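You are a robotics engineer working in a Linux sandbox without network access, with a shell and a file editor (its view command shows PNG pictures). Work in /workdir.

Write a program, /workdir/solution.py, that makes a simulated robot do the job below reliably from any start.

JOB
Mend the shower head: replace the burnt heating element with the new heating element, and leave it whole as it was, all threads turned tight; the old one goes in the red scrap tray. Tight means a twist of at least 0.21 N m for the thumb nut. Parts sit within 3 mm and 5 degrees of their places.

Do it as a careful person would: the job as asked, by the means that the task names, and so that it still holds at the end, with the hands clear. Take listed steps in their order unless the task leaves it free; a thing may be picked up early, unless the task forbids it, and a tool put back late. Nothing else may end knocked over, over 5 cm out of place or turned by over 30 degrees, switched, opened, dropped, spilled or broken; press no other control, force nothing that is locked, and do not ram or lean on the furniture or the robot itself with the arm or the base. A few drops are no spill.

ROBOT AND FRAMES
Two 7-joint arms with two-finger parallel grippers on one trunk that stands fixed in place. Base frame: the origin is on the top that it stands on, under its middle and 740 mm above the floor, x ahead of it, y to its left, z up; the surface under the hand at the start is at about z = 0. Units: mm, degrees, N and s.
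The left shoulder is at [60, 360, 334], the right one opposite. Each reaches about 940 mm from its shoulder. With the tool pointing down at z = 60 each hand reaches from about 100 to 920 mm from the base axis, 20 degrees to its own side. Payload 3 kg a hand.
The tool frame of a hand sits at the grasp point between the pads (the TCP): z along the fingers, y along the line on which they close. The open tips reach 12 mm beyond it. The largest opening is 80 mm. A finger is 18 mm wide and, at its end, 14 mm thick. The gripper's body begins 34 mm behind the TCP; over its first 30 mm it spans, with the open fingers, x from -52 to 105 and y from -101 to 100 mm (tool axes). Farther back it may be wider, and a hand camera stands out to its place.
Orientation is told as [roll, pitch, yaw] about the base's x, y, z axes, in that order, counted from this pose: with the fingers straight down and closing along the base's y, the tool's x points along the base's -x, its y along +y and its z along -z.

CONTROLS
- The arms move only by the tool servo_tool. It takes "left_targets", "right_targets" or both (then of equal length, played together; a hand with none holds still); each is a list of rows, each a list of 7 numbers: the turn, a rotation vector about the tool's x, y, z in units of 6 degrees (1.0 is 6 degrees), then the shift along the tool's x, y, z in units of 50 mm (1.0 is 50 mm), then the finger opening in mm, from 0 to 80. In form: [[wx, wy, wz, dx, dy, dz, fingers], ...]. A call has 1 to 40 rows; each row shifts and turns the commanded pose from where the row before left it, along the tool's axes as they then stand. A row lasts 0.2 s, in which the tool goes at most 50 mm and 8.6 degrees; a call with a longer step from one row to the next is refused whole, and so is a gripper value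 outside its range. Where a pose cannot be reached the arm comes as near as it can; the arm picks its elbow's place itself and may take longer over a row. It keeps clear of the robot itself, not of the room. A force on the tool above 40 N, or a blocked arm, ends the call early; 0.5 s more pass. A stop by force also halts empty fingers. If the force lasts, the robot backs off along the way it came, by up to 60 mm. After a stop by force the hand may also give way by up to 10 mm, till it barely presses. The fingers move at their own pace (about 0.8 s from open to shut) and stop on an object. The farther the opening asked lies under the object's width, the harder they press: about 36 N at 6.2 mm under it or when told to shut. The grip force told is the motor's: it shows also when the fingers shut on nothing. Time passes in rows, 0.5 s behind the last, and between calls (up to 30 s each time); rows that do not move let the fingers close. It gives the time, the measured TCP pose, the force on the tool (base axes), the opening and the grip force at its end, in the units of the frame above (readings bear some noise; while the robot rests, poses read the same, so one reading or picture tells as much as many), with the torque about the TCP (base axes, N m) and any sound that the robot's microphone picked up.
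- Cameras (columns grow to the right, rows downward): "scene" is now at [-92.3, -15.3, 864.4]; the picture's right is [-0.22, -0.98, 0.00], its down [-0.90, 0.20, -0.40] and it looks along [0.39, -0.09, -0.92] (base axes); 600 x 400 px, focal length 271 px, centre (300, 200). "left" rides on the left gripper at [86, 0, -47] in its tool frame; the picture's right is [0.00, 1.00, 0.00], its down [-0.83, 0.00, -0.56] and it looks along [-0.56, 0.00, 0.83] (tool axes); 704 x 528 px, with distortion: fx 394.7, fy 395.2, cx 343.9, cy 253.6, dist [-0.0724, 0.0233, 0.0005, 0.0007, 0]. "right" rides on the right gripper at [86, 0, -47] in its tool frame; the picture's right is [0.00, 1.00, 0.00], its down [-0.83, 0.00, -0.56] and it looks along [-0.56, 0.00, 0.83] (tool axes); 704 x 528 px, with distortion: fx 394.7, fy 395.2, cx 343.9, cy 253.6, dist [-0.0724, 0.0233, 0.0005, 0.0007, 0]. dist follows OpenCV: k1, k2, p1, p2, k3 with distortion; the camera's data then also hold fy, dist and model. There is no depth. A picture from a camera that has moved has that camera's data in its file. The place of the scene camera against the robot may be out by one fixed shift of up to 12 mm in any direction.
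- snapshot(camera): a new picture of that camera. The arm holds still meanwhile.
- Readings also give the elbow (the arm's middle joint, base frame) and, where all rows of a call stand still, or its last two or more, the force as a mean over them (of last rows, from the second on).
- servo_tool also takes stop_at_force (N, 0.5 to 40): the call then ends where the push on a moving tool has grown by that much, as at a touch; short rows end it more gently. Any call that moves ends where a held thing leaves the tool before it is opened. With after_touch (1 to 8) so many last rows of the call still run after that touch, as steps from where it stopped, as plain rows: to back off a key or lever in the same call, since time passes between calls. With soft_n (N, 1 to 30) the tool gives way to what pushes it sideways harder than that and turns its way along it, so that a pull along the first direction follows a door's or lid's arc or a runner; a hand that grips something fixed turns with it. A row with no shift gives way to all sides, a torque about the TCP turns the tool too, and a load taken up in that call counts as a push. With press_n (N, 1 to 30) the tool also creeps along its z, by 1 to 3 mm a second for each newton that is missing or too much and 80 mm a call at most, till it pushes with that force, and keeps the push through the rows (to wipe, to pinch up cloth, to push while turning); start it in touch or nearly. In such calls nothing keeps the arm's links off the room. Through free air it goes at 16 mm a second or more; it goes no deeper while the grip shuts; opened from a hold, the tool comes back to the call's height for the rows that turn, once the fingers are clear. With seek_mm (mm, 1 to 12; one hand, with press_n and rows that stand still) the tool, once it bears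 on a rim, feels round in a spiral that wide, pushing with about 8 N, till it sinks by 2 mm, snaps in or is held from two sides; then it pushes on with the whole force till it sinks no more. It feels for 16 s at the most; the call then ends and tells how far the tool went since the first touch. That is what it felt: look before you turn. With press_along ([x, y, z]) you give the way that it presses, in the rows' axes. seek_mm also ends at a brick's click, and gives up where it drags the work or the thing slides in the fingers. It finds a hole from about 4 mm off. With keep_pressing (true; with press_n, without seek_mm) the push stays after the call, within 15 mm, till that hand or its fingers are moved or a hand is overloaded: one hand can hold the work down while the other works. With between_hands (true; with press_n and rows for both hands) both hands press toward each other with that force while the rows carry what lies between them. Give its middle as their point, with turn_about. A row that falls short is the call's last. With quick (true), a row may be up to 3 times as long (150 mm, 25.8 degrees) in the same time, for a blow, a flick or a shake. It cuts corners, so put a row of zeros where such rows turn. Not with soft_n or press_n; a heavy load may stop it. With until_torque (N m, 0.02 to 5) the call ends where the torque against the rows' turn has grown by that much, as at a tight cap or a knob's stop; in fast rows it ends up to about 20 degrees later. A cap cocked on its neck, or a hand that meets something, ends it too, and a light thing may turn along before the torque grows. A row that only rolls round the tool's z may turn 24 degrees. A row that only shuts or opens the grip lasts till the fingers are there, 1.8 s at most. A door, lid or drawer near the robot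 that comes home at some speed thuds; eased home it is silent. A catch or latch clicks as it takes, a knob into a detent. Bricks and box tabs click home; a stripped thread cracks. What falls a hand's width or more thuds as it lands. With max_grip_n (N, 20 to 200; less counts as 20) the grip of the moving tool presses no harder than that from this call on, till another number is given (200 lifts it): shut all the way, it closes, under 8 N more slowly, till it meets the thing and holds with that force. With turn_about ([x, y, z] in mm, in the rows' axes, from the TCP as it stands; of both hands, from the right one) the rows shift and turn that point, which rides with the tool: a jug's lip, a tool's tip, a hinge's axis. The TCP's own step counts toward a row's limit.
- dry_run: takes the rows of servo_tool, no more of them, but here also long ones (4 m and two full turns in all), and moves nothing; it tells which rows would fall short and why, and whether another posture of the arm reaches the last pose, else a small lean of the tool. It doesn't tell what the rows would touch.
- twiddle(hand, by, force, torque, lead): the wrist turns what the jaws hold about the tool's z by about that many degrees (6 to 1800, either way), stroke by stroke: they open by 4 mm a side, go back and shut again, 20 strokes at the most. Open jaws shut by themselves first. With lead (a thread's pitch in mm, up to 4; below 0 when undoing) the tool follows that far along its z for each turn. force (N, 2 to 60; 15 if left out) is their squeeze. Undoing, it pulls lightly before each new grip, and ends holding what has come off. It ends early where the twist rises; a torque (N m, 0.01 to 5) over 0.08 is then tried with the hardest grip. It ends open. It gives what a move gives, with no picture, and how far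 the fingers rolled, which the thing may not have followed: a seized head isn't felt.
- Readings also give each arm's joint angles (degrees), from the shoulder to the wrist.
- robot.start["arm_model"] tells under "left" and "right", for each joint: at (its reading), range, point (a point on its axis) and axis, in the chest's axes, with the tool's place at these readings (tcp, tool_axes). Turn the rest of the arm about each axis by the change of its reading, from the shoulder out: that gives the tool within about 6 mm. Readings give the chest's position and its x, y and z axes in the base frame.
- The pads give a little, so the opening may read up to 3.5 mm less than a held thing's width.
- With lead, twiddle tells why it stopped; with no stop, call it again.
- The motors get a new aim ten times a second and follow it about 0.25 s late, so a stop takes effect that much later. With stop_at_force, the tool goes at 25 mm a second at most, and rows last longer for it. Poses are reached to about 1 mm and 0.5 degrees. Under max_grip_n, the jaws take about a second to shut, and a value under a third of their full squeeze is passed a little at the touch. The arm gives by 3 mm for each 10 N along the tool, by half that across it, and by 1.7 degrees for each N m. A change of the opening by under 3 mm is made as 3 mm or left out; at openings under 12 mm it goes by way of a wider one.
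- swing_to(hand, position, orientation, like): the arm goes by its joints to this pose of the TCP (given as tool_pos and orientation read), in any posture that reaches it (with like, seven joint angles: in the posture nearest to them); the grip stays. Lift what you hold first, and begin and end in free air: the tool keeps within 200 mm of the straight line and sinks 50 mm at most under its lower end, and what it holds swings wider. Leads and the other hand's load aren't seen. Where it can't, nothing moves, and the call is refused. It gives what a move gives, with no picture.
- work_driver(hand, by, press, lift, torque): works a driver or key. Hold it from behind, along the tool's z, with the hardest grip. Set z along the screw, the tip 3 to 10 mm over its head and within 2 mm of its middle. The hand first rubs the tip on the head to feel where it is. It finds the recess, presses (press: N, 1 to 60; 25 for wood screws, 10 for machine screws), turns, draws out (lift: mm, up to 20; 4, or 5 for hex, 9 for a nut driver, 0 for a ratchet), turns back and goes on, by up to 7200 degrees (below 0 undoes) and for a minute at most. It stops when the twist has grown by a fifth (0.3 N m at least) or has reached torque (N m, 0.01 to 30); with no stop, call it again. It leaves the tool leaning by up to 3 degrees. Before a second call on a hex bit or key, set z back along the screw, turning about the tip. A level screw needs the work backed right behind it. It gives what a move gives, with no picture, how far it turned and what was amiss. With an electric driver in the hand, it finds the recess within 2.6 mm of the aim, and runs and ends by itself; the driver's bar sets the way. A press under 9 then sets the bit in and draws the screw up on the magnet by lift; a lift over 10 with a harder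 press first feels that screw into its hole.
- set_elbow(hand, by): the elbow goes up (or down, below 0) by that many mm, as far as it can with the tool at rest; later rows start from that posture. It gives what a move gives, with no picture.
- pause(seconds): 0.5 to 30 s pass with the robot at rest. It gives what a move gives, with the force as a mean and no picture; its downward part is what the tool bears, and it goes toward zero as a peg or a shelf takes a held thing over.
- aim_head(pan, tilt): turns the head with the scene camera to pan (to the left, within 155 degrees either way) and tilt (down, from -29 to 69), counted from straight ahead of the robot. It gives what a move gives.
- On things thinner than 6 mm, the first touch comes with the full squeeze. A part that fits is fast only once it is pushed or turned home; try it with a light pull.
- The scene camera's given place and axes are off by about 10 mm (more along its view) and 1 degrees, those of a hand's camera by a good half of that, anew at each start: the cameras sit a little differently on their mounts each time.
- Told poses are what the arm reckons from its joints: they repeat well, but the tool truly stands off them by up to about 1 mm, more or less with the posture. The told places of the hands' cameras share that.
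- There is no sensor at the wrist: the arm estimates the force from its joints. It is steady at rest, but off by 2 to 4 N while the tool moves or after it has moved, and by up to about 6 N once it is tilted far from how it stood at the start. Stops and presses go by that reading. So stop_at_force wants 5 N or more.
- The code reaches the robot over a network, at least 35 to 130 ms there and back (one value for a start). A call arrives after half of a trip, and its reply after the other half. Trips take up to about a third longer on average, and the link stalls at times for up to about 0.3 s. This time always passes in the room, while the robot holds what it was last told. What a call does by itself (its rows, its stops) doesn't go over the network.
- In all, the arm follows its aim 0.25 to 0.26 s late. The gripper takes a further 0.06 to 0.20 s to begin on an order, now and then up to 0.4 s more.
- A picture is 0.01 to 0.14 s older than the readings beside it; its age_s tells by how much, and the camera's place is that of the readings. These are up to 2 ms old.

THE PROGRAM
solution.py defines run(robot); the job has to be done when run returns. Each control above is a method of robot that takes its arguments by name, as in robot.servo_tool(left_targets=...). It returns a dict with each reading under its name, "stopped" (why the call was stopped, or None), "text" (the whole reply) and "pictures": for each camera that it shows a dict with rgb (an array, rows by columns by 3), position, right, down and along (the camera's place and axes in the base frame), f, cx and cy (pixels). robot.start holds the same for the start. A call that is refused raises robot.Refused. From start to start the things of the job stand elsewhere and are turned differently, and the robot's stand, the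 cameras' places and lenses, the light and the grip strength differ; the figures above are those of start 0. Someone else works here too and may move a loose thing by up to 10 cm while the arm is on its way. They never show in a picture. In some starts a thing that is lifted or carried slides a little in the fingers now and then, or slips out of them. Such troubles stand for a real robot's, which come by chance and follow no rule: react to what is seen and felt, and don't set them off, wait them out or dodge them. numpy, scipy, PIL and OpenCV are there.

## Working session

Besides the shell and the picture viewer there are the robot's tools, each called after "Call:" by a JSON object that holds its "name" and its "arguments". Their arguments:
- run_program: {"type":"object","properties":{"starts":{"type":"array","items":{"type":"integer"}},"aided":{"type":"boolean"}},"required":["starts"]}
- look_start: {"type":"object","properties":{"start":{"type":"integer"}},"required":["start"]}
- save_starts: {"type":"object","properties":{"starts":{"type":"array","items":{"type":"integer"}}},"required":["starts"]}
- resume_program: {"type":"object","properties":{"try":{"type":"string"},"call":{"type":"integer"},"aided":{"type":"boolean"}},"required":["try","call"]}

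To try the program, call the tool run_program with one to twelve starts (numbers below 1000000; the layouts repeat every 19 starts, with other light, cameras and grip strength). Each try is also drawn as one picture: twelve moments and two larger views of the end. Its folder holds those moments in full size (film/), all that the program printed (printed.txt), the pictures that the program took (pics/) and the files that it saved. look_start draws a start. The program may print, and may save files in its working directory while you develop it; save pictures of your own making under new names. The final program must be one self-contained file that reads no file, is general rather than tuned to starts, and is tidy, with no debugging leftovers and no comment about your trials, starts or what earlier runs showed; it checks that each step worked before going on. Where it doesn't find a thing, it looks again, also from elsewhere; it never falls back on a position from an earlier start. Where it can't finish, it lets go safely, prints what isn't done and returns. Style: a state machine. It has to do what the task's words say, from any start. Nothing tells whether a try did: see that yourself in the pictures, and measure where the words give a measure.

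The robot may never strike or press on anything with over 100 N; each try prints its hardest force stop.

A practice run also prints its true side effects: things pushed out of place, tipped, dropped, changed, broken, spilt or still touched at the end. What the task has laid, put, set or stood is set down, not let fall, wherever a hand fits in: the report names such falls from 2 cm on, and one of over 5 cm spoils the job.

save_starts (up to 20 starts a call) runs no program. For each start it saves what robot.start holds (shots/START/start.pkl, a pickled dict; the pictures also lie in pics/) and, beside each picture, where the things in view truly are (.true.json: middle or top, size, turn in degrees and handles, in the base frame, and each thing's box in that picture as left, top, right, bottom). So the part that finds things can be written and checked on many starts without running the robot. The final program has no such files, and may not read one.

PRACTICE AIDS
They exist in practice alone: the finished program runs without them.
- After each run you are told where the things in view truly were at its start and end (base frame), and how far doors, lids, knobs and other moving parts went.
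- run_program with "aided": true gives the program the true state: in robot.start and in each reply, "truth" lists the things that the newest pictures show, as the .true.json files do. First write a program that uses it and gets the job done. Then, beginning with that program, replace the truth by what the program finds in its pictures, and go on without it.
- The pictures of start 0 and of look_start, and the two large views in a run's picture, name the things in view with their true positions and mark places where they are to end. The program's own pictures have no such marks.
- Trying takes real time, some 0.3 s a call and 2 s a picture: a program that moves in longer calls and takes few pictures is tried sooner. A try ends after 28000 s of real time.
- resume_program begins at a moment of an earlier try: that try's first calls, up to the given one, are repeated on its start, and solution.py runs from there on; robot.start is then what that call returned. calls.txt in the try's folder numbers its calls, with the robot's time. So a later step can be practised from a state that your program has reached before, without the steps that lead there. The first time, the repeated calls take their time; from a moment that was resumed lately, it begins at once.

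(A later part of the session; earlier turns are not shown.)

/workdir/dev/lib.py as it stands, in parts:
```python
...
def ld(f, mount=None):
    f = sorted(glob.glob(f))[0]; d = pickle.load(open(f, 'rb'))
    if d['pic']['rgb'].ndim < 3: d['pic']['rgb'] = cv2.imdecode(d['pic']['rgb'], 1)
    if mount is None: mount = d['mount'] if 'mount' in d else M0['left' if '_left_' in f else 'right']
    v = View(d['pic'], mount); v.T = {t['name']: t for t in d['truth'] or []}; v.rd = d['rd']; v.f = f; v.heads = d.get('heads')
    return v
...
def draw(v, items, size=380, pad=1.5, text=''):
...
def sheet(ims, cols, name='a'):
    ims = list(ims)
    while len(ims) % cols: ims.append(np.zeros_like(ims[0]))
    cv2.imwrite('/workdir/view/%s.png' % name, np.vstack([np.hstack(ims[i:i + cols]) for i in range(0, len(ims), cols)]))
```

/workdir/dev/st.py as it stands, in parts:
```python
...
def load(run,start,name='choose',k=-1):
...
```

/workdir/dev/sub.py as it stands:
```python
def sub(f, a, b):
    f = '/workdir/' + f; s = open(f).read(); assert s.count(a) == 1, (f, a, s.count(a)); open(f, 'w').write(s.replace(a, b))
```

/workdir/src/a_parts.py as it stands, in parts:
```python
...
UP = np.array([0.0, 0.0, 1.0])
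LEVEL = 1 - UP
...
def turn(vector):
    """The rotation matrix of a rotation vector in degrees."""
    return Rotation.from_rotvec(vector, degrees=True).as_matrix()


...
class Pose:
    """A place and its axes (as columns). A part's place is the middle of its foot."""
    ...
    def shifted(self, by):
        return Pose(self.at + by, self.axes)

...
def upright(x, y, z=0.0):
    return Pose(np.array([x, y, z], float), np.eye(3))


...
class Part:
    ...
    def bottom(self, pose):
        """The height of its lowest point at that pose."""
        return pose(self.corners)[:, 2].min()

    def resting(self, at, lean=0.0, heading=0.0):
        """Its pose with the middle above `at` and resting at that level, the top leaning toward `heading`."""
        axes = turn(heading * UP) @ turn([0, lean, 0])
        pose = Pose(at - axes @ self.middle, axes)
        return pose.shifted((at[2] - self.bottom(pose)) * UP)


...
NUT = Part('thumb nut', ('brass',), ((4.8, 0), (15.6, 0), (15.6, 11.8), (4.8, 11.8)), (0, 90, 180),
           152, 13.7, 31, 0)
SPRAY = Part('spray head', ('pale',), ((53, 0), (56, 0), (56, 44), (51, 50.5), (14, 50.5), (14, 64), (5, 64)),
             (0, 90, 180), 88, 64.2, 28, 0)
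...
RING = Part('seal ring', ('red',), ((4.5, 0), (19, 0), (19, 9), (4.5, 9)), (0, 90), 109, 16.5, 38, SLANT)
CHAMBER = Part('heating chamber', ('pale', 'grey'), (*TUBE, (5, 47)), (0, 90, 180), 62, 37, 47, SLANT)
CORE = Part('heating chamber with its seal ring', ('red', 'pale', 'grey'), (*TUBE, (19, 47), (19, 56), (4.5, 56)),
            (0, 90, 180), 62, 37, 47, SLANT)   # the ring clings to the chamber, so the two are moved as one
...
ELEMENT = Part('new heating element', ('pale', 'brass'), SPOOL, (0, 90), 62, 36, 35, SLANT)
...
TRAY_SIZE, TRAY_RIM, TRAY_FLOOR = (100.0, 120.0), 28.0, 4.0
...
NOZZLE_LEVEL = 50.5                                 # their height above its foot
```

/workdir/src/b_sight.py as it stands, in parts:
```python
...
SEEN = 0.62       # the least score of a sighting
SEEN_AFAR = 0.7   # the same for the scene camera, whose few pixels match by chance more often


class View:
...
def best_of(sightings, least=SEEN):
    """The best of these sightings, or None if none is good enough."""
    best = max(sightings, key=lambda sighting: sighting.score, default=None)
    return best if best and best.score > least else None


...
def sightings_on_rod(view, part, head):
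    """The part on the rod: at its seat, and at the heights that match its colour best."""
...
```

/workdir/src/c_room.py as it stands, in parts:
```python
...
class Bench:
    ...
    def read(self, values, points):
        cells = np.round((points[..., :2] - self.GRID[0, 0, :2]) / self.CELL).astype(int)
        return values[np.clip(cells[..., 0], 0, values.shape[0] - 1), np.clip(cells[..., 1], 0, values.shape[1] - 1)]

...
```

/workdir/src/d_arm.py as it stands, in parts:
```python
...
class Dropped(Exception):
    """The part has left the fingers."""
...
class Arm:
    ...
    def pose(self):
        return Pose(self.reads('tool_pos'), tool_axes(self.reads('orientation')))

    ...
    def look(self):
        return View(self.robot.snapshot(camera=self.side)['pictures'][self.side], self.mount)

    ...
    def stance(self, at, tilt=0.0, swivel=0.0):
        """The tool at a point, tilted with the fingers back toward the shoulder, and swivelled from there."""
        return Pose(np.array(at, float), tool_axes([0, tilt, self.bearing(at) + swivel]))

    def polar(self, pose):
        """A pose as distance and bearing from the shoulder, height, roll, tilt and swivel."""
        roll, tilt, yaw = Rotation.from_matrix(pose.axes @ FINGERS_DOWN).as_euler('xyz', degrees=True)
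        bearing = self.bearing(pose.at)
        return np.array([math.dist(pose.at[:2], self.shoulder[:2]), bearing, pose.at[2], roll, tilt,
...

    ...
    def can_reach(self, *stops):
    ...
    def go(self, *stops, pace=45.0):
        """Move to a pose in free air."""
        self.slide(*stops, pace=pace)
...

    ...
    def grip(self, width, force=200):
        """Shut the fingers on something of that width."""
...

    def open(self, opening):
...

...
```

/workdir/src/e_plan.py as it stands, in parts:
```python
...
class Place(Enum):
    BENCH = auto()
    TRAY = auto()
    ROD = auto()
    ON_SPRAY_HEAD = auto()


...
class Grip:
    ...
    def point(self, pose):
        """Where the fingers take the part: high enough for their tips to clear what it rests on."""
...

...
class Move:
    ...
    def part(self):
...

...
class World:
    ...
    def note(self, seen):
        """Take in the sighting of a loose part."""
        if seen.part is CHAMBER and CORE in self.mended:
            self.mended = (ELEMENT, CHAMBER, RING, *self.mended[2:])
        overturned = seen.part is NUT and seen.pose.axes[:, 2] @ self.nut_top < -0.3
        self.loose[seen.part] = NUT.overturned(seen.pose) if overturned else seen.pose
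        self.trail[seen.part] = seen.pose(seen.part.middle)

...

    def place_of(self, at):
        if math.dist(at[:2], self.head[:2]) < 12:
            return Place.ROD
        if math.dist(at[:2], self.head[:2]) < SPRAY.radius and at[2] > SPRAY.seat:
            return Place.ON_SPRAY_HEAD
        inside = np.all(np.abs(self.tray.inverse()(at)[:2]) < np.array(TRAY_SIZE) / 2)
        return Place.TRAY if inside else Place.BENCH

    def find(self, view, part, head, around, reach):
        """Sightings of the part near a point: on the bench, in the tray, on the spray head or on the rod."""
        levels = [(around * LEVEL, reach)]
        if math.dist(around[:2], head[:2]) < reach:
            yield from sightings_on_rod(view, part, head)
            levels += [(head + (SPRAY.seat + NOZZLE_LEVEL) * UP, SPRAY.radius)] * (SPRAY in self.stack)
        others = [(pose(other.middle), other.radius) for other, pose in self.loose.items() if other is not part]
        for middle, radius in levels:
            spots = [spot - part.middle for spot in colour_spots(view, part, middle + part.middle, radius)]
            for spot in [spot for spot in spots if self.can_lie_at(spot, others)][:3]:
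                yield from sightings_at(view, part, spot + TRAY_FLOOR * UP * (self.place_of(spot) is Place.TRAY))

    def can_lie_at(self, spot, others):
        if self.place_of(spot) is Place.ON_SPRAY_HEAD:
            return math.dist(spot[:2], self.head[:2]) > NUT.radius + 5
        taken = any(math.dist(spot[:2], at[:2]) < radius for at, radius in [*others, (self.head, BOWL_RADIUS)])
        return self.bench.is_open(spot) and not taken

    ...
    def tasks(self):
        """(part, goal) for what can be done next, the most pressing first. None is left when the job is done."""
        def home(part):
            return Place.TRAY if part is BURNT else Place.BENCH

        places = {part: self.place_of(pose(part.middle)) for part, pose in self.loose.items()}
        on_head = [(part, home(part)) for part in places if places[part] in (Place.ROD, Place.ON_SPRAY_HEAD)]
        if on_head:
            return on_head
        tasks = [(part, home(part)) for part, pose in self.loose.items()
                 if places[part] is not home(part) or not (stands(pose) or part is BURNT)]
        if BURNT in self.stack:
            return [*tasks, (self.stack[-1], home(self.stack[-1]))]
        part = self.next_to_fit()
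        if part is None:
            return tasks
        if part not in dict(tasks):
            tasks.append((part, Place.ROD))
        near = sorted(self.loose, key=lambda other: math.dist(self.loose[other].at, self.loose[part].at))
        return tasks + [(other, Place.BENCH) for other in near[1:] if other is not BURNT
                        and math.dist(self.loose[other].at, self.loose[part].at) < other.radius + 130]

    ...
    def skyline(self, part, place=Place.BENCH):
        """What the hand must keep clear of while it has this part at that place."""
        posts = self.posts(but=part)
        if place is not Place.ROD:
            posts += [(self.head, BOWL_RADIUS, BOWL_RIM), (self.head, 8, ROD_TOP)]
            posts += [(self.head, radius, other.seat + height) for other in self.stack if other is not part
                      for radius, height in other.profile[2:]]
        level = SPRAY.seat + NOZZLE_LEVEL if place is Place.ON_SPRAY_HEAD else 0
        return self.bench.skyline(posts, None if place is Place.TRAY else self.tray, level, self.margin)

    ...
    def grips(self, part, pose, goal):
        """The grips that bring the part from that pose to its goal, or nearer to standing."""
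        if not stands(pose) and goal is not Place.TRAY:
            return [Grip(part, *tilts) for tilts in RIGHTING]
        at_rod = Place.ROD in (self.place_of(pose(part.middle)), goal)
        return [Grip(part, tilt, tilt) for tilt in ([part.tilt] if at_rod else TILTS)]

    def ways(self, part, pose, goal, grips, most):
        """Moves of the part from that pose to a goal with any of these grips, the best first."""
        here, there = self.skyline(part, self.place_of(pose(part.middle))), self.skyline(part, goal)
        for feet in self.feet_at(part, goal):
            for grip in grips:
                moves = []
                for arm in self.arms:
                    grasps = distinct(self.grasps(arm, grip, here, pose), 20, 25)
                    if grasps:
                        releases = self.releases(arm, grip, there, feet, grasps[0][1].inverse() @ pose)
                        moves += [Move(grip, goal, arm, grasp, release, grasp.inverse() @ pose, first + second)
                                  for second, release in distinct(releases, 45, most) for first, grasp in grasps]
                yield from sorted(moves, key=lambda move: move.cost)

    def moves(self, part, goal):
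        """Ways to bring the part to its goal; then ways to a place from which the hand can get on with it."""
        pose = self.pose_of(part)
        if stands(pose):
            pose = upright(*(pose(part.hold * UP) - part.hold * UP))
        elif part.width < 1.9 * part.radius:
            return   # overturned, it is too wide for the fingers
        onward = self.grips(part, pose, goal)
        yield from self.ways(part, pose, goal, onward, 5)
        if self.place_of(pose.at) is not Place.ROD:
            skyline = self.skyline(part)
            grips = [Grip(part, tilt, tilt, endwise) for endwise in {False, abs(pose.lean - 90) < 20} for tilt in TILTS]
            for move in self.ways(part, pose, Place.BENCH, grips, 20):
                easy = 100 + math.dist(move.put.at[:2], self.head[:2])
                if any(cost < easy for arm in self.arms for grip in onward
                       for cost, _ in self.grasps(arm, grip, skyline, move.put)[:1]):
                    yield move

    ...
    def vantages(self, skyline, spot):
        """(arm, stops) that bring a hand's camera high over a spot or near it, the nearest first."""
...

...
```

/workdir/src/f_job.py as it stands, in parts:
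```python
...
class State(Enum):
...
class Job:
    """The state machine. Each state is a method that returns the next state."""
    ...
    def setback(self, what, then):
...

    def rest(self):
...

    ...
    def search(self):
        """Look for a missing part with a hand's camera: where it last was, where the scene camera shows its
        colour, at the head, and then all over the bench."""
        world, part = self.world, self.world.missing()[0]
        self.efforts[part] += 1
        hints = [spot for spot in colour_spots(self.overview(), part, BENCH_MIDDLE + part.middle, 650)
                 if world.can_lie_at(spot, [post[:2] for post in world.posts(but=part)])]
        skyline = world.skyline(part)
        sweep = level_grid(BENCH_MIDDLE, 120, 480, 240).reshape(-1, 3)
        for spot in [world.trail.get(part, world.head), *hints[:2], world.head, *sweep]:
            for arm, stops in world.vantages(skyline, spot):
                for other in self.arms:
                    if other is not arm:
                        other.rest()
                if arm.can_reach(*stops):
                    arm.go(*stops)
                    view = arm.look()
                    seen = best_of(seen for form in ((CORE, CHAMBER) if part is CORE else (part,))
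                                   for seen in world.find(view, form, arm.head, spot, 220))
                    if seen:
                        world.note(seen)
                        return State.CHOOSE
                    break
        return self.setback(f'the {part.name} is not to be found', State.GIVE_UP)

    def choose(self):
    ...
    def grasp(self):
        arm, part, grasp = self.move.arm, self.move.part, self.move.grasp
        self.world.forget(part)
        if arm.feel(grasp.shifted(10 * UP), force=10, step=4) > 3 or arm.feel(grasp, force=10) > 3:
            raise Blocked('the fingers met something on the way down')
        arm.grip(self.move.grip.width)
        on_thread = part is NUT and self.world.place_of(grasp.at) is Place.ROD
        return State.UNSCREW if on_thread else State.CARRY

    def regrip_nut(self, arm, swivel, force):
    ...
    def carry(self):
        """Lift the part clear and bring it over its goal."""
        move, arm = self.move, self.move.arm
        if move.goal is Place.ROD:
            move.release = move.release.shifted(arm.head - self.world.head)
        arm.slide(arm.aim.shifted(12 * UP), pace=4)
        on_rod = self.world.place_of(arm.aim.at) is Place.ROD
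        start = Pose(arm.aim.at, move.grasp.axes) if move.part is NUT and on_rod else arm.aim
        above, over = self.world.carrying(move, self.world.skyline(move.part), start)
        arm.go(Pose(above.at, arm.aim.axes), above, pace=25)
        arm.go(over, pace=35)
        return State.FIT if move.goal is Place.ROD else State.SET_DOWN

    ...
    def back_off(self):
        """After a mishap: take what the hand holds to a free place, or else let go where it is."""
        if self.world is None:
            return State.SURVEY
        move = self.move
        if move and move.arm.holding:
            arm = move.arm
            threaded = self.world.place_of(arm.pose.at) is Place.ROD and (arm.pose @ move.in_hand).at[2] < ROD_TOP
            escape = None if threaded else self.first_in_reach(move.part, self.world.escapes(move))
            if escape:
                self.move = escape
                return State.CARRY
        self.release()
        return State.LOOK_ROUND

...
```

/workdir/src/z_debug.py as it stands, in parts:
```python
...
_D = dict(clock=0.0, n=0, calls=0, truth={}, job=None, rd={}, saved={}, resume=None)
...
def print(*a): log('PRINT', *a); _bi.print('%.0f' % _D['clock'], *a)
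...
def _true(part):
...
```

View /workdir/view/a.png

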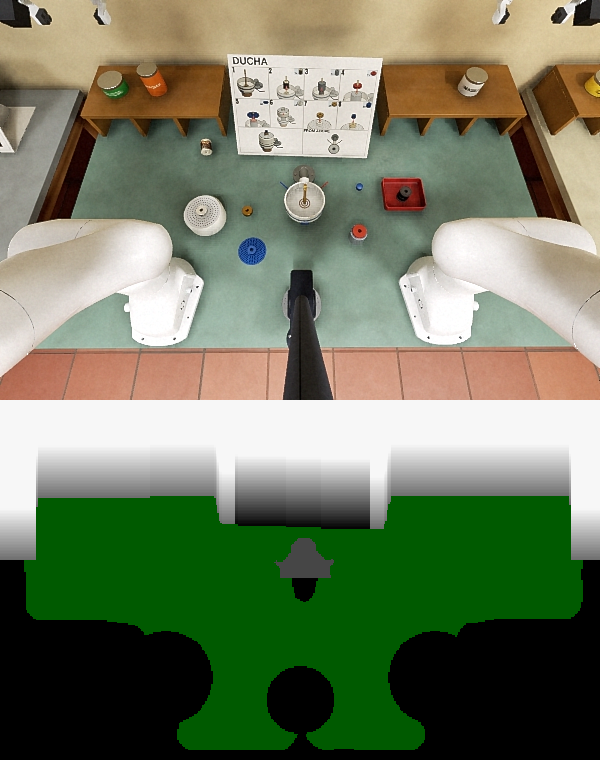

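```bash
cd /workdir; cat > /tmp/e.py <<'E'
exec(open('/workdir/dev/sub.py').read())
sub('src/b_sight.py', "SEEN_AFAR = 0.7   # the same for the scene camera, whose few pixels match by chance more often\n",
 "SEEN_AFAR = 0.7   # the same for the scene camera, whose few pixels match by chance more often\nSURE = 0.95       # a sighting with this score ends a search\n")
sub('src/e_plan.py', "    ON_SPRAY_HEAD = auto()\n", "    PERCH = auto()   # on top of another part\n")
sub('src/e_plan.py', '''    def place_of(self, at):
        if math.dist(at[:2], self.head[:2]) < 12:
            return Place.ROD
        if math.dist(at[:2], self.head[:2]) < SPRAY.radius and at[2] > SPRAY.seat:
            return Place.ON_SPRAY_HEAD
''', '''    def perches(self):
        """(middle, radius) of the flat tops on which a fallen part can come to rest."""
        tops = [(self.head + (SPRAY.seat + NOZZLE_LEVEL) * UP, SPRAY.radius)] * (SPRAY in self.stack)
        chamber = self.loose.get(CHAMBER)
        if chamber and abs(chamber.lean - 90) > 45:
            tops.append((chamber(CHAMBER.middle) + CHAMBER.middle, CHAMBER.radius))
        return tops

    def place_of(self, at):
        if math.dist(at[:2], self.head[:2]) < 12:
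            return Place.ROD
        if any(math.dist(at[:2], top[:2]) < radius and at[2] > top[2] - 2 for top, radius in self.perches()):
            return Place.PERCH
''')
sub('src/e_plan.py', '''on the bench, in the tray, on the spray head or on the rod."""
        levels = [(around * LEVEL, reach)]
        if math.dist(around[:2], head[:2]) < reach:
            yield from sightings_on_rod(view, part, head)
            levels += [(head + (SPRAY.seat + NOZZLE_LEVEL) * UP, SPRAY.radius)] * (SPRAY in self.stack)
        others = [(pose(other.middle), other.radius) for other, pose in self.loose.items() if other is not part]
        for middle, radius in levels:
''', '''on the bench, in the tray, on another part or on the rod."""
        if math.dist(around[:2], head[:2]) < reach:
            yield from sightings_on_rod(view, part, head)
        perches = [(top, radius) for top, radius in self.perches()
                   if math.dist(around[:2], top[:2]) < reach and part.radius < radius]
        others = [(pose(other.middle), other.radius) for other, pose in self.loose.items() if other is not part]
        for middle, radius in [(around * LEVEL, reach), *perches]:
''')
sub('src/e_plan.py', "        if self.place_of(spot) is Place.ON_SPRAY_HEAD:", "        if self.place_of(spot) is Place.PERCH:")
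sub('src/e_plan.py', '''        on_head = [(part, home(part)) for part in places if places[part] in (Place.ROD, Place.ON_SPRAY_HEAD)]
        if on_head:
            return on_head
''', '''        stranded = [(part, home(part)) for part in places if places[part] in (Place.ROD, Place.PERCH)]
        if stranded:
            return stranded
''')
sub('src/e_plan.py', "        level = SPRAY.seat + NOZZLE_LEVEL if place is Place.ON_SPRAY_HEAD else 0\n", "        level = part.bottom(self.loose[part]) if place is Place.PERCH else 0\n")
sub('src/f_job.py', '''        for spot in [world.trail.get(part, world.head), *hints[:2], world.head, *sweep]:
            for arm, stops in world.vantages(skyline, spot):
                for other in self.arms:
                    if other is not arm:
                        other.rest()
                if arm.can_reach(*stops):
                    arm.go(*stops)
                    view = arm.look()
                    seen = best_of(seen for form in ((CORE, CHAMBER) if part is CORE else (part,))
                                   for seen in world.find(view, form, arm.head, spot, 220))
                    if seen:
                        world.note(seen)
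                        return State.CHOOSE
                    break
        return self.setback(f'the {part.name} is not to be found', State.GIVE_UP)
''', '''        sightings = []
        for spot in [world.trail.get(part, world.head), *hints[:2], world.head, *sweep]:
            arm = self.go_over(spot, skyline)
            if arm:
                view = arm.look()
                for form in (CORE, CHAMBER) if part is CORE else (part,):
                    sightings += world.find(view, form, arm.head, spot, 220)
            if best_of(sightings, SURE):
                break
        seen = best_of(sightings)
        if seen is None:
            return self.setback(f'the {part.name} is not to be found', State.GIVE_UP)
        world.note(seen)
        return State.CHOOSE

    def go_over(self, spot, skyline):
        """Bring a hand's camera over a spot; returns its arm, or None if neither gets there."""
        for arm, stops in self.world.vantages(skyline, spot):
            for other in self.arms:
                if other is not arm:
                    other.rest()
            if arm.can_reach(*stops):
                arm.go(*stops)
                return arm
        return None
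''')
E
python /tmp/e.py; ./build.sh; ls runs/049_start1/*.pkl | grep -E "search|approach_heating-ch" | sed 's/.*my//' | tr '\n' ' ' | cut -c1-1800; grep -n "best t" runs/049_start1/log.txt | grep -v thumb | cut -c1-230
```

```text
1647 solution.py
017_scene_search_.pkl 018_right_search_.pkl 019_right_search_.pkl 022_scene_search_.pkl 023_right_search_.pkl 026_scene_search_.pkl 027_right_search_.pkl 030_scene_search_.pkl 031_right_search_.pkl 034_scene_search_.pkl 035_right_search_.pkl 038_scene_search_.pkl 039_right_search_.pkl 043_scene_search_.pkl 044_right_search_.pkl 048_scene_search_.pkl 049_right_search_.pkl 052_scene_search_.pkl 053_right_search_.pkl 057_scene_search_.pkl 058_right_search_.pkl 065_scene_search_.pkl 066_left_search_.pkl 067_left_approach_heating-chamber-with-its-seal-ring.pkl 069_scene_search_.pkl 070_left_search_.pkl 071_left_search_.pkl 072_left_search_.pkl 073_right_search_.pkl 074_right_search_.pkl 075_left_search_.pkl 076_right_search_.pkl 079_scene_search_.pkl 080_right_search_.pkl 087_left_approach_heating-chamber-with-its-seal-ring.pkl 089_scene_search_.pkl 090_left_search_.pkl 091_left_search_.pkl 092_left_search_.pkl 093_right_search_.pkl 094_right_search_.pkl 095_left_search_.pkl 096_right_search_.pkl 097_left_approach_heating-chamber-with-its-seal-ring.pkl 099_scene_search_.pkl 100_left_search_.pkl 101_left_search_.pkl 102_left_search_.pkl 103_right_search_.pkl 104_right_search_.pkl 105_left_search_.pkl 106_right_search_.pkl 107_left_approach_heating-chamber-with-its-seal-ring.pkl 109_scene_search_.pkl 110_left_search_.pkl 111_left_search_.pkl 112_scene_search_.pkl 113_right_search_.pkl 116_scene_search_.pkl 117_left_search_.pkl 120_scene_search_.pkl 121_left_search_.pkl 124_scene_search_.pkl 125_left_search_.pkl 128_scene_search_.pkl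 129_left_search_.pkl 132_scene_search_.pkl 133_left_search_.pkl 136_scene_search_.pkl 137_left_search_.pkl 140_scene_search_.pkl 141_left_search_.pkl 145_scene_search_.pkl 146_left_search_.pkl 149_scene_search_.pkl 150_left_search_.pkl 153_scene_se
45:  55.6 #45    best ting element [207.5 198.2  21. ] lean 0 1.06(0.75 0.95 0.04) | [567.7 499.4  21. ] lean 0 0.62(0.51 0.87 0.34) TRUE [209.0, 197.0, 21.0] foot 0.0 tilt 0
511: 598.4 #480    best ts seal ring [244.2 -39.1  28. ] lean 180 0.65(0.41 0.99 0.20) | [244.3 -39.1  23.5] lean 180 0.63(0.49 0.60 0.02) TRUE [244.0, -40.0, 24.0] foot 0.0 tilt 0
519: 610.4 #486    best ts seal ring [308.8   7.   23.5] lean 90 0.36(0.23 0.73 0.17) | [301.8  -2.9  23.5] lean 90 0.27(0.13 0.74 0.16) TRUE [244.0, -40.0, 24.0] foot 0.0 tilt 0
531: 621.6 #495    best ts seal ring [244.3 -40.2  28. ] lean 0 0.52(0.28 0.97 0.20) | [251.1 -40.7  23.5] lean 90 0.52(0.28 0.78 0.00) TRUE [244.0, -40.0, 24.0] foot 0.0 tilt 0
534: 624.3 #498    best ts seal ring [249.  -41.   23.5] lean 90 0.61(0.41 0.71 0.01) | [244.  -35.4  28. ] lean 180 0.55(0.33 0.89 0.16) TRUE [244.0, -40.0, 24.0] foot 0.0 tilt 0
537: 627.5 #501    best ts seal ring [246.7 -32.   23.5] lean 90 0.62(0.38 0.76 0.00) | [245.1 -39.9  28. ] lean 180 0.53(0.33 0.87 0.17) TRUE [244.0, -40.0, 24.0] foot 0.0 tilt 0
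542: 638.2 #507    best ts seal ring [250.  -41.7  23.5] lean 90 0.54(0.32 0.75 0.00) | [244.3 -39.5  28. ] lean 0 0.53(0.30 0.88 0.12) TRUE [244.0, -40.0, 24.0] foot 0.0 tilt 0
549: 647.9 #515    best ts seal ring [ 289.7 -632.6   23.5] lean 90 0.44(0.24 0.85 0.15) | [ 287.8 -637.9   28. ] lean 0 0.14(0.10 0.90 0.50) TRUE [244.0, -40.0, 24.0] foot 0.0 tilt 0
555: 656.7 #522    best ting chamber [ -25.9 -263.1   23.5] lean 90 0.49(0.24 0.96 0.16) | [ -29.8 -261.3   23.5] lean 90 0.42(0.23 0.87 0.19) TRUE [244.0, -40.0, 24.0] foot 0.0 tilt 0
560: 667.0 #528    best ts seal ring [256.3 -32.2  28. ] lean 0 0.68(0.42 0.93 0.11) | [244.3 -39.8  23.5] lean 180 0.57(0.49 0.48 0.02) TRUE [244.0, -40.0, 24.0] foot 0.0 tilt 0
589: 703.3 #550    best ting element [270.3  89.5  82.5] lean 0 1.11(0.67 0.87 0.00) | [270.   89.6  85.6] lean 2 1.03(0.60 0.86 0.00) TRUE [270.0, 89.0, 83.0] foot 62.0 tilt 0
597: 714.2 #556    best ting element [270.6  90.3  82.3] lean 0 1.03(0.60 0.85 0.00) | [270.8  90.5  89.4] lean 1 0.92(0.50 0.83 0.00) TRUE [270.0, 89.0, 83.0] foot 62.0 tilt 0
614: 743.7 #568    best ting element [ 315.5 -208.8   25. ] lean 0 1.30(0.80 1.00 0.00) | [ 317.2 -205.6   21.5] lean 90 0.79(0.49 0.62 0.01) TRUE [315.0, -210.0, 25.0] foot 4.0 tilt 0
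645: 757.6 #596    best ting element [209.8 198.   21. ] lean 0 1.09(0.80 0.88 0.00) | [211.7 200.4  17.5] lean 90 0.44(0.31 0.58 0.01) TRUE [209.0, 197.0, 21.0] foot 0.0 tilt 0
662: 790.0 #608    best ting element [270.5  91.4  82.6] lean 0 0.86(0.54 0.95 0.94) | [241.2 179.4  17.5] lean 90 0.30(0.21 0.47 0.00) TRUE [270.0, 90.0, 83.0] foot 62.0 tilt 0
673: 802.5 #616    best ts seal ring [256.2 -31.3  28. ] lean 0 0.69(0.54 0.91 0.30) | [253.6 -35.4  28. ] lean 180 0.53(0.29 0.91 0.12) TRUE [244.0, -40.0, 24.0] foot 0.0 tilt 0
689: 818.3 #627    best ts seal ring [244.7 -37.8  28. ] lean 180 0.56(0.32 0.93 0.15) | [ 151.6 -221.5   23.5] lean 90 0.51(0.27 0.98 0.21) TRUE [244.0, -40.0, 24.0] foot 0.0 tilt 0
692: 821.4 #630    best ts seal ring [244.5 -40.4  28. ] lean 0 0.53(0.30 0.98 0.22) | [ 129.5 -220.7   23.5] lean 90 0.50(0.28 0.97 0.22) TRUE [244.0, -40.0, 24.0] foot 0.0 tilt 0
695: 824.5 #633    best ts seal ring [246.8 -31.9  23.5] lean 90 0.60(0.37 0.76 0.00) | [245.1 -39.6  28. ] lean 180 0.50(0.30 0.87 0.18) TRUE [244.0, -40.0, 24.0] foot 0.0 tilt 0
700: 836.0 #639    best ts seal ring [250.  -41.6  23.5] lean 90 0.53(0.31 0.76 0.01) | [244.3 -39.3  28. ] lean 0 0.53(0.30 0.86 0.11) TRUE [244.0, -40.0, 24.0] foot 0.0 tilt 0
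707: 846.4 #647    best ts seal ring [ 289.4 -632.6   23.5] lean 90 0.45(0.24 0.86 0.14) | [ 291.7 -629.5   28. ] lean 180 0.13(0.06 0.94 0.51) TRUE [244.0, -40.0, 24.0] foot 0.0 tilt 0
713: 855.2 #654    best ting chamber [ -26.4 -264.9   23.5] lean 90 0.44(0.24 0.96 0.24) | [ 296.6 -242.    27.5] lean 90 0.42(0.29 1.00 0.44) TRUE [244.0, -40.0, 24.0] foot 0.0 tilt 0
718: 865.5 #660    best ts seal ring [256.5 -32.4  28. ] lean 0 0.68(0.42 0.93 0.11) | [244.3 -40.   23.5] lean 180 0.54(0.46 0.46 0.01) TRUE [244.0, -40.0, 24.0] foot 0.0 tilt 0
726: 877.0 #666    best ts seal ring [256.3 -31.1  28. ] lean 0 0.62(0.46 0.89 0.28) | [253.5 -35.   28. ] lean 180 0.51(0.27 0.91 0.13) TRUE [244.0, -40.0, 24.0] foot 0.0 tilt 0
738: 888.2 #675    best ts seal ring [244.1 -39.9  28. ] lean 0 0.55(0.31 0.97 0.20) | [249.5 -41.6  23.5] lean 90 0.51(0.29 0.74 0.01) TRUE [244.0, -40.0, 24.0] foot 0.0 tilt 0
741: 891.1 #678    best ts seal ring [244.2 -35.3  28. ] lean 180 0.54(0.32 0.89 0.15) | [244.4 -40.3  28. ] lean 0 0.53(0.30 0.97 0.22) TRUE [244.0, -40.0, 24.0] foot 0.0 tilt 0
744: 894.4 #681    best ts seal ring [246.7 -32.4  23.5] lean 90 0.57(0.35 0.76 0.00) | [245.2 -39.9  28. ] lean 180 0.50(0.30 0.87 0.17) TRUE [244.0, -40.0, 24.0] foot 0.0 tilt 0
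749: 905.4 #687    best ts seal ring [250.1 -41.6  23.5] lean 90 0.54(0.31 0.74 0.00) | [244.1 -39.5  28. ] lean 0 0.53(0.31 0.86 0.12) TRUE [244.0, -40.0, 24.0] foot 0.0 tilt 0
756: 914.9 #695    best ts seal ring [ 291.1 -632.3   23.5] lean 90 0.45(0.23 0.91 0.18) | [ 288.2 -637.3   28. ] lean 0 0.16(0.10 0.91 0.48) TRUE [244.0, -40.0, 24.0] foot 0.0 tilt 0
762: 923.9 #702    best ts seal ring [ -30.1 -262.1   23.5] lean 90 0.42(0.21 0.90 0.17) | [ -22.5 -260.1   23.5] lean 90 0.39(0.20 0.90 0.22) TRUE [244.0, -40.0, 24.0] foot 0.0 tilt 0
767: 934.4 #708    best ts seal ring [256.4 -32.4  28. ] lean 0 0.68(0.43 0.93 0.13) | [279.7 153.4  23.5] lean 90 0.60(0.49 0.79 0.28) TRUE [244.0, -40.0, 24.0] foot 0.0 tilt 0
775: 945.7 #714    best ts seal ring [256.3 -31.1  28. ] lean 0 0.69(0.53 0.89 0.27) | [254.2 -35.3  28. ] lean 180 0.51(0.28 0.91 0.13) TRUE [244.0, -40.0, 24.0] foot 0.0 tilt 0
791: 961.7 #725    best ts seal ring [244.8 -37.6  28. ] lean 180 0.55(0.30 0.93 0.14) | [244.2 -39.8  28. ] lean 0 0.51(0.28 0.95 0.20) TRUE [244.0, -40.0, 24.0] foot 0.0 tilt 0
794: 964.6 #728    best ting chamber [279.7 159.2  23.5] lean 90 0.70(0.50 0.73 0.03) | [249.3 -41.   23.5] lean 90 0.60(0.40 0.71 0.01) TRUE [244.0, -40.0, 24.0] foot 0.0 tilt 0
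```

```bash
cd /workdir; cat > /tmp/a.py <<'E'
exec(open('/workdir/dev/st.py').read())
job=load('049',1,'search',12); w=job.world
w.loose.pop(CORE,None)
CH2=replace(CHAMBER,colours=('red','pale','grey'))
def show(v,part,around):
    S=sorted(w.find(v,part,w.head,around,220),key=lambda s:-s.score)[:2]
    return ' | '.join('%s l%.0f %.2f(%.2f %.2f %.2f)'%(s.pose(part.middle).round(),s.pose.lean,s.score,s.share,s.within,s.outside) for s in S)
for n in (66,70,71,72,73,76,87):
    v=ld('/workdir/runs/049_start1/my%03d*'%n); a=np.array([244,-40,0.])
    print(n,'core',show(v,CORE,a)); print('   ch2',show(v,CH2,a))
    w.loose[CHAMBER]=upright(244,-40); print('   ring',show(v,RING,a)); del w.loose[CHAMBER]
for f in sorted(glob.glob('/workdir/runs/043_start[012]/my*approach_heating-ch*'))+sorted(glob.glob('/workdir/runs/049_start9/my*search*t*'))[:0]:
    v=ld(f); t=v.T['heating chamber']['centre']; a=np.array([*t[:2],0.]); w.loose={}
    print(f[-70:-40],'core',show(v,CORE,a)); print('   ch2',show(v,CH2,a))
E
python /tmp/a.py
```

```text
66 core [256. -31.  28.] l0 0.71(0.52 0.95 0.27) | [244. -39.  28.] l180 0.68(0.44 0.99 0.20)
   ch2 [244. -39.  23.] l180 0.70(0.49 0.97 0.24) | [248. -42.  23.] l90 0.62(0.40 0.78 0.04)
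   ring [256. -31.  51.] l0 1.29(0.79 1.00 0.00) | [255. -32.  66.] l90 0.81(0.34 0.99 0.04)
70 core [244. -40.  28.] l0 0.52(0.29 0.97 0.20) | [251. -41.  23.] l90 0.51(0.27 0.78 0.00)
   ch2 [244. -39.  23.] l0 0.56(0.34 0.97 0.21) | [244. -39.  23.] l180 0.56(0.34 0.95 0.20)
   ring [256. -32.  51.] l0 1.29(0.79 1.00 0.00) | [255. -32.  66.] l90 0.81(0.34 0.98 0.05)
71 core [249. -41.  24.] l90 0.60(0.41 0.70 0.01) | [244. -35.  28.] l180 0.55(0.34 0.89 0.16)
   ch2 [244. -40.  23.] l0 0.57(0.34 0.97 0.21) | [244. -39.  23.] l180 0.55(0.34 0.93 0.20)
   ring [256. -32.  51.] l0 1.30(0.80 1.00 0.00) | [254. -31.  66.] l90 0.81(0.34 0.98 0.04)
72 core [246. -32.  23.] l90 0.61(0.37 0.77 0.00) | [ 301. -244.   27.] l90 0.60(0.46 1.00 0.40)
   ch2 [ 292. -244.   27.] l90 0.73(0.55 0.97 0.31) | [ 293. -172.   27.] l90 0.70(0.57 0.93 0.37)
   ring [256. -32.  51.] l0 1.24(0.74 1.00 0.00) | [265. -20.  19.] l90 0.82(0.41 0.92 0.09)
73 core [250. -42.  23.] l90 0.54(0.32 0.75 0.00) | [244. -39.  28.] l0 0.53(0.30 0.88 0.11)
   ch2 [244. -40.  23.] l0 0.53(0.31 0.87 0.13) | [271.  93.  85.] l0 0.53(0.23 0.89 1.00)
   ring [256. -31.  51.] l0 1.22(0.72 1.00 0.00) | [257. -29.  66.] l90 0.70(0.32 0.83 0.07)
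76 core [256. -32.  28.] l0 0.68(0.42 0.93 0.11) | [254. -38.  28.] l180 0.50(0.24 0.92 0.10)
   ch2 [259. -36.  23.] l90 0.71(0.46 0.84 0.04) | [260. -36.  24.] l180 0.54(0.31 0.93 0.16)
   ring [256. -32.  51.] l0 1.16(0.66 1.00 0.00) | [277. -39.  19.] l90 0.71(0.30 0.93 0.11)
87 core [244. -39.  28.] l0 0.48(0.26 0.97 0.22) | [250. -38.  24.] l90 0.44(0.16 0.87 0.01)
   ch2 [243. -40.  24.] l0 0.53(0.30 0.97 0.22) | [242. -41.  24.] l180 0.48(0.26 0.97 0.23)
   ring [256. -31.  51.] l0 1.30(0.80 1.00 0.00) | [252. -32.  66.] l90 0.61(0.22 0.79 0.02)
/043_start0/my026_left_approac core [148. -76.  28.] l0 1.09(0.75 0.99 0.00) | [148. -74.  28.] l180 0.66(0.33 0.95 0.00)
   ch2 [148. -77.  24.] l0 0.80(0.46 0.98 0.00) | [148. -77.  23.] l180 0.79(0.44 0.99 0.00)
```

```bash
cd /workdir; cat > /tmp/e.py <<'E'
exec(open('/workdir/dev/sub.py').read())
sub('src/e_plan.py', '''    def perches(self):
        """(middle, radius) of the flat tops on which a fallen part can come to rest."""
        tops = [(self.head + (SPRAY.seat + NOZZLE_LEVEL) * UP, SPRAY.radius)] * (SPRAY in self.stack)
        chamber = self.loose.get(CHAMBER)
        if chamber and abs(chamber.lean - 90) > 45:
            tops.append((chamber(CHAMBER.middle) + CHAMBER.middle, CHAMBER.radius))
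        return tops

    def place_of(self, at):
        if math.dist(at[:2], self.head[:2]) < 12:
            return Place.ROD
        if any(math.dist(at[:2], top[:2]) < radius and at[2] > top[2] - 2 for top, radius in self.perches()):
            return Place.PERCH
''', '''    def on_rod(self, at):
        return math.dist(at[:2], self.head[:2]) < 12

    def place_of(self, at):
        """The place of something that rests on that point."""
        if self.on_rod(at):
            return Place.ROD
        if at[2] > TRAY_RIM:
            return Place.PERCH
''')
sub('src/e_plan.py', '''        if math.dist(around[:2], head[:2]) < reach:
            yield from sightings_on_rod(view, part, head)
        perches = [(top, radius) for top, radius in self.perches()
                   if math.dist(around[:2], top[:2]) < reach and part.radius < radius]
        others = [(pose(other.middle), other.radius) for other, pose in self.loose.items() if other is not part]
        for middle, radius in [(around * LEVEL, reach), *perches]:
''', '''        levels = [(around * LEVEL, reach)]
        if part is RING:
            levels.append((around * LEVEL + CHAMBER.height * UP, reach))
        if math.dist(around[:2], head[:2]) < reach:
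            yield from sightings_on_rod(view, part, head)
            levels += [(head + (SPRAY.seat + NOZZLE_LEVEL) * UP, SPRAY.radius)] * (SPRAY in self.stack)
        others = [(pose(other.middle), other.radius) for other, pose in self.loose.items() if other is not part]
        for middle, radius in levels:
''')
sub('src/e_plan.py', '''    def can_lie_at(self, spot, others):
''', '''    def find_any_form(self, view, part, head, around, reach):
        """As find; but a fall can part the chamber from its ring, or leave the ring askew on top of it."""
        yield from self.find(view, part, head, around, reach)
        if part is CORE:
            yield from self.find(view, CHAMBER, head, around, reach)
            for seen in self.find(view, RING, head, around, reach):
                if self.place_of(RING.foot(seen.pose)) is Place.PERCH:
                    yield replace(seen, score=seen.score - 0.35)   # it shows as well where it sits true

    def can_lie_at(self, spot, others):
''')
sub('src/e_plan.py', '''        if seen.part is CHAMBER and CORE in self.mended:
            self.mended = (ELEMENT, CHAMBER, RING, *self.mended[2:])
''', '''        if seen.part in (CHAMBER, RING) and CORE in self.mended:
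            self.mended = (ELEMENT, CHAMBER, RING, *self.mended[2:])
            self.loose[CHAMBER] = upright(*seen.pose.at[:2])
''')
sub('src/e_plan.py', "places = {part: self.place_of(pose(part.middle)) for", "places = {part: self.place_of(part.foot(pose)) for")
sub('src/e_plan.py', "        at_rod = Place.ROD in (self.place_of(pose(part.middle)), goal)\n", "        at_rod = goal is Place.ROD or self.on_rod(pose.at)\n")
sub('src/e_plan.py', "self.skyline(part, self.place_of(pose(part.middle)))", "self.skyline(part, self.place_of(part.foot(pose)))")
sub('src/e_plan.py', "        if self.place_of(pose.at) is not Place.ROD:\n", "        if not self.on_rod(pose.at):\n")
sub('src/a_parts.py', '''    def resting(self''', '''    def foot(self, pose):
        """The point under its middle on which it rests at that pose."""
        return pose(self.middle) * LEVEL + self.bottom(pose) * UP

    def resting(self''')
sub('src/f_job.py', '''                view = arm.look()
                for form in (CORE, CHAMBER) if part is CORE else (part,):
                    sightings += world.find(view, form, arm.head, spot, 220)
''', '''                sightings += world.find_any_form(arm.look(), part, arm.head, spot, 220)
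''')
sub('src/f_job.py', '''        on_thread = part is NUT and self.world.place_of(grasp.at) is Place.ROD
        return State.UNSCREW if on_thread else State.CARRY
''', '''        return State.UNSCREW if part is NUT and self.world.on_rod(grasp.at) else State.CARRY
''')
sub('src/f_job.py', '''        on_rod = self.world.place_of(arm.aim.at) is Place.ROD
        start = Pose(arm.aim.at, move.grasp.axes) if move.part is NUT and on_rod else arm.aim
''', '''        start = Pose(arm.aim.at, move.grasp.axes) if move.part is NUT and self.world.on_rod(arm.aim.at) else arm.aim
''')
sub('src/f_job.py', "self.world.place_of(arm.pose.at) is Place.ROD and", "self.world.on_rod(arm.pose.at) and")
E
python /tmp/e.py; grep -n "place_of" src/*.py
cat > dev/drop2.py <<'E'

# practice probe: let parts go as they are lifted from the bench or just before they are set down, to try the recovery
PATIENCE = 40
_P_DROP = {'end cap': 1, 'thumb nut': 1, 'new heating element': 0.7, 'heating chamber with its seal ring': 0.6}
_carry0 = Job.carry
def _carry(self):
    if 'rng' not in _D: _D['rng'] = np.random.default_rng(int(abs(self.robot.start['left_tool_pos'][0] * 10 + self.robot.start['right_tool_pos'][1] * 1000))); _D['dropped'] = Counter()
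    rng, move = _D['rng'], self.move; arm = move.arm
    if _D['resume'] or move.goal is not Place.ROD or _D['dropped'][move.part] >= 1: return _carry0(self)
    _D['dropped'][move.part] += 1
    if rng.random() > _P_DROP.get(move.part.name, 0): return _carry0(self)
    arm.go(arm.aim.shifted(rng.uniform(30, 90) * UP), pace=25)
    arm.go(Pose(arm.aim.at, turn(rng.uniform(0, 35) * np.array(arm.aim.axes[:, 1])) @ arm.aim.axes)) if move.part.tilt == 0 and rng.random() < 0.7 and False else None
    tilt = arm.polar(arm.aim)[4]; swivel = arm.polar(arm.aim)[5]
    with suppress(Blocked): arm.go(arm.stance(arm.aim.at, tilt + rng.uniform(10, 45) * (1 if tilt < 20 else -1), swivel))
    arm.holding = None; arm.open(move.grip.width + 8)
    self.robot.pause(seconds=2)
    self.robot.snapshot(camera='scene')
    print('DROP', move.part.name[-12:], arm.pose.at.round(), _true(move.part))
    raise Dropped()
Job.carry = _carry
E
sed -i '/and False else None/d' dev/drop2.py; ./build.sh dev/drop2.py
```

```text
src/e_plan.py:133:    def place_of(self, at):
src/e_plan.py:154:                yield from sightings_at(view, part, spot + TRAY_FLOOR * UP * (self.place_of(spot) is Place.TRAY))
src/e_plan.py:162:                if self.place_of(RING.foot(seen.pose)) is Place.PERCH:
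src/e_plan.py:166:        if self.place_of(spot) is Place.PERCH:
src/e_plan.py:179:        places = {part: self.place_of(part.foot(pose)) for part, pose in self.loose.items()}
src/e_plan.py:295:        here, there = self.skyline(part, self.place_of(part.foot(pose))), self.skyline(part, goal)
1675 solution.py
```

Call:
{"name": "run_program", "arguments": {"starts": [8], "aided": true}}

```text
start 8: the program ran to its end; ended at 2253 s after 1759 calls; force stops 0; side effects: none; picture: runs/050_start8/film.png
truly, at the start (base frame, mm): heating element middle [428.0, 202.0, 21.0], turned 119.0 degrees; spray head middle [270.0, -60.0, 120.0], turned -90.0 degrees; thumb nut middle [270.0, -60.0, 158.0], turned -90.0 degrees; end cap middle [270.0, -60.0, 175.0], turned -90.0 degrees; scrap top [320.0, -360.0, 4.0], turned -90.0 degrees; washer tin middle [640.0, 400.0, 159.0], turned -90.0 degrees; shower leaflet middle [573.0, -92.0, 133.0], turned -91.0 degrees
truly, at the end (base frame, mm): heating element middle [352.0, 195.0, 16.0], turned 108.0 degrees; heating chamber middle [229.0, 99.0, 24.0], turned -66.0 degrees; seal ring middle [229.0, 99.0, 52.0], turned -66.0 degrees; filter screen middle [350.0, 120.0, 8.0], turned 4.0 degrees; spray head middle [449.0, 420.0, 32.0], turned -14.0 degrees; thumb nut middle [150.0, -181.0, 6.0], turned 32.0 degrees; end cap middle [270.0, -240.0, 9.0], turned -82.0 degrees; burnt heating element middle [315.0, -355.0, 25.0], turned -155.0 degrees; scrap top [320.0, -360.0, 4.0], turned -90.0 degrees
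432 DROP ting element [429. 201. 123.] TRUE [352.0, 195.0, 16.0] foot -7.0 tilt 90
432 new heating element: it slipped out of the fingers
525 new heating element: it is not where it was
615 new heating element: it is not where it was
706 new heating element: it is not where it was
798 new heating element: it is not where it was
888 new heating element: it is not where it was
978 new heating element: it is not where it was
1069 new heating element: it is not where it was
1161 new heating element: it is not where it was
1255 new heating element: it is not where it was
1347 new heating element: it is not where it was
1438 new heating element: it is not where it was
1529 new heating element: it is not where it was
1621 new heating element: it is not where it was
1712 new heating element: it is not where it was
1804 new heating element: it is not where it was
1896 new heating element: it is not where it was
1988 new heating element: it is not where it was
2078 new heating element: it is not where it was
2169 new heating element: it is not where it was
2253 the new heating element does not go to its place
2253 Given up: the new heating element does not go to its place.
2253 Not in the head: new heating element, heating chamber with its seal ring, filter screen, spray head, thumb nut, end cap
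```

```bash
cd /workdir; dev/lg 050 8 430 530 200 | grep -v -E "^ *[0-9.]+ #[0-9]+ (l|r|swing) " | head -40; ls runs/050_start8/*.pkl | sed 's/.*my//' | sed -n '24,44p' | tr '\n' ' '
```

```text
 432.3 #221 PRINT DROP ting element [429. 201. 123.] TRUE [352.0,195.0,16.0] foot -7.0 tilt 90
 432.3 #221 PRINT element: it slipped out of the fingers
 432.3 #221 BACK_OFF element
 433.4 #222 LOOK_ROUND element
 441.1 #227 CHOOSE 
 441.1 #227 SEARCH 
 444.5 #231 best ting element [351.4 194.1 17.5] lean 90 0.62(0.45 0.67 0.01) | [357. 195. 21.] lean 0 0.42(0.36 0.57 0.15) TRUE [352.0,195.0,16.0] foot -7.0 tilt 90
 446.7 #234 best ting element [351.2 194.3 17.5] lean 90 0.66(0.60 0.42 0.00) | [357. 195. 21.] lean 0 0.42(0.36 0.57 0.15) TRUE [352.0,195.0,16.0] foot -7.0 tilt 90
 448.6 #237 best ting element [351.9 194.9 17.5] lean 90 0.71(0.51 0.73 0.01) | [359.1 200.1 21. ] lean 0 0.48(0.48 0.39 0.09) TRUE [352.0,195.0,16.0] foot -7.0 tilt 90
 451.8 #240 best ting element [351.9 194.9 17.5] lean 90 0.71(0.51 0.73 0.01) | [271.4 -62.1 82.9] lean 0 0.51(0.24 0.84 0.98) TRUE [352.0,195.0,16.0] foot -7.0 tilt 90
 451.8 #241 dry l left hand would fall short: row 4,5 (row 4: the arm is stretched; short by 47.0 mm and 2.0 degrees; no clear posture reaches the last pose from here)
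 451.8 #242 dry l left hand would fall short: row 4,5 (row 4: the arm would meet the other arm; short by 34.0 mm and 2.0 degrees; no clear posture reaches the last pose from her
 460.3 #248 best ting element [351.9 194.9 17.5] lean 90 0.71(0.51 0.73 0.01) | [271.4 -62.1 82.9] lean 0 0.51(0.24 0.84 0.98) TRUE [352.0,195.0,16.0] foot -7.0 tilt 90
 464.4 #252 dry l left hand would fall short: row 10 (row 10: the arm would meet the other arm; short by 96.0 mm and 9.0 degrees; no clear posture reaches the last pose from here
 469.1 #255 best ting element [351.9 194.9 17.5] lean 90 0.71(0.51 0.73 0.01) | [ 302.9 -107.9 17.5] lean 90 0.51(0.44 0.92 0.47) TRUE [352.0,195.0,16.0] foot -7.0 tilt 90
 478.7 #261 best ting element [351.9 194.9 17.5] lean 90 0.71(0.51 0.73 0.01) | [ 302.9 -107.9 17.5] lean 90 0.51(0.44 0.92 0.47) TRUE [352.0,195.0,16.0] foot -7.0 tilt 90
 478.7 #262 dry r right hand would fall short: row 4 (row 4: the arm would meet the other arm; short by 110.0 mm and 2.0 degrees; no clear posture reaches the last pose from here
 481.0 #265 best ting element [351.9 194.9 17.5] lean 90 0.71(0.51 0.73 0.01) | [349.4 192.6 21. ] lean 0 0.53(0.42 0.64 0.12) TRUE [352.0,195.0,16.0] foot -7.0 tilt 90
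 481.0 #266 dry r right hand would fall short: row 3,4 (row 3: the arm would meet the other arm; short by 170.0 mm and 1.0 degrees; no clear posture reaches the last pose from h
 490.6 #272 best ting element [351.9 194.9 17.5] lean 90 0.71(0.51 0.73 0.01) | [349.4 192.6 21. ] lean 0 0.53(0.42 0.64 0.12) TRUE [352.0,195.0,16.0] foot -7.0 tilt 90
 498.2 #278 best ting element [351.9 194.9 17.5] lean 90 0.71(0.51 0.73 0.01) | [349.4 192.6 21. ] lean 0 0.53(0.42 0.64 0.12) TRUE [352.0,195.0,16.0] foot -7.0 tilt 90
 500.9 #281 best ting element [351.9 194.9 17.5] lean 90 0.71(0.51 0.73 0.01) | [349.4 192.6 21. ] lean 0 0.53(0.42 0.64 0.12) TRUE [352.0,195.0,16.0] foot -7.0 tilt 90
 508.3 #287 best ting element [351.9 194.9 17.5] lean 90 0.71(0.51 0.73 0.01) | [349.4 192.6 21. ] lean 0 0.53(0.42 0.64 0.12) TRUE [352.0,195.0,16.0] foot -7.0 tilt 90
 511.5 #290 best ting element [351.9 194.9 17.5] lean 90 0.71(0.51 0.73 0.01) | [349.4 192.6 21. ] lean 0 0.53(0.42 0.64 0.12) TRUE [352.0,195.0,16.0] foot -7.0 tilt 90
 514.3 #293 best ting element [351.9 194.9 17.5] lean 90 0.71(0.51 0.73 0.01) | [378. 648.7 17.5] lean 90 0.62(0.39 0.95 0.18) TRUE [352.0,195.0,16.0] foot -7.0 tilt 90
 514.3 #293 best ting element [351.9 194.9 17.5] lean 90 0.71(0.51 0.73 0.01) | [378. 648.7 17.5] lean 90 0.62(0.39 0.95 0.18) TRUE [352.0,195.0,16.0] foot -7.0 tilt 90
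 514.3 #293 CHOOSE 
 518.1 #297 move element BENCH right [351.9 194.9 27. ] [ 0. 45.4] -> [250. 220. 27.] [ 0. 60.] cost 762 cpu 0.5
 518.1 #297 APPROACH element
 525.0 #299 best ting element [353.4 191.2 17.5] lean 90 0.50(0.35 0.61 0.00) | [356.4 188.6 21. ] lean 0 0.29(0.28 0.38 0.06) TRUE [352.0,195.0,16.0] foot -7.0 tilt 90
 525.0 #299 PRINT element: it is not where it was
 525.0 #299 LOOK_ROUND element
024_right_approach_new-heating-element.pkl 025_scene_grasp_new-heating-element.pkl 026_scene_look_round_.pkl 027_scene_search_.pkl 028_left_search_.pkl 029_left_search_.pkl 030_left_search_.pkl 031_left_search_.pkl 032_right_search_.pkl 033_left_search_.pkl 034_right_search_.pkl 035_right_search_.pkl 036_left_search_.pkl 037_right_search_.pkl 038_right_search_.pkl 039_left_search_.pkl 040_left_search_.pkl 041_left_search_.pkl 042_right_approach_new-heating-element.pkl 043_scene_look_round_.pkl 044_scene_search_.pkl 
```

```bash
cd /workdir; cat > /tmp/a.py <<'E'
exec(open('/workdir/dev/st.py').read())
job=load('050',8,'search',0); w=job.world
ims=[]
for n in (28,29,30,42):
    v=ld('/workdir/runs/050_start8/my%03d*'%n); a=np.array([352,195,0.])
    s=max(w.find(v,ELEMENT,w.head,a,60),key=lambda s:s.score)
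    ims.append(draw(v,[(ELEMENT,s.pose)],size=300,pad=1.7,text='%.2f'%s.score))
sheet(ims,4); print(v.T['heating element'])
E
python /tmp/a.py
```

```text
{'name': 'heating element', 'centre': [352.0, 195.0, 16.0], 'size': [35.0, 35.0, 42.0], 'yaw': 108.0, 'tilt': 90, 'foot_top_z': [-7.0, 39.0]}
```

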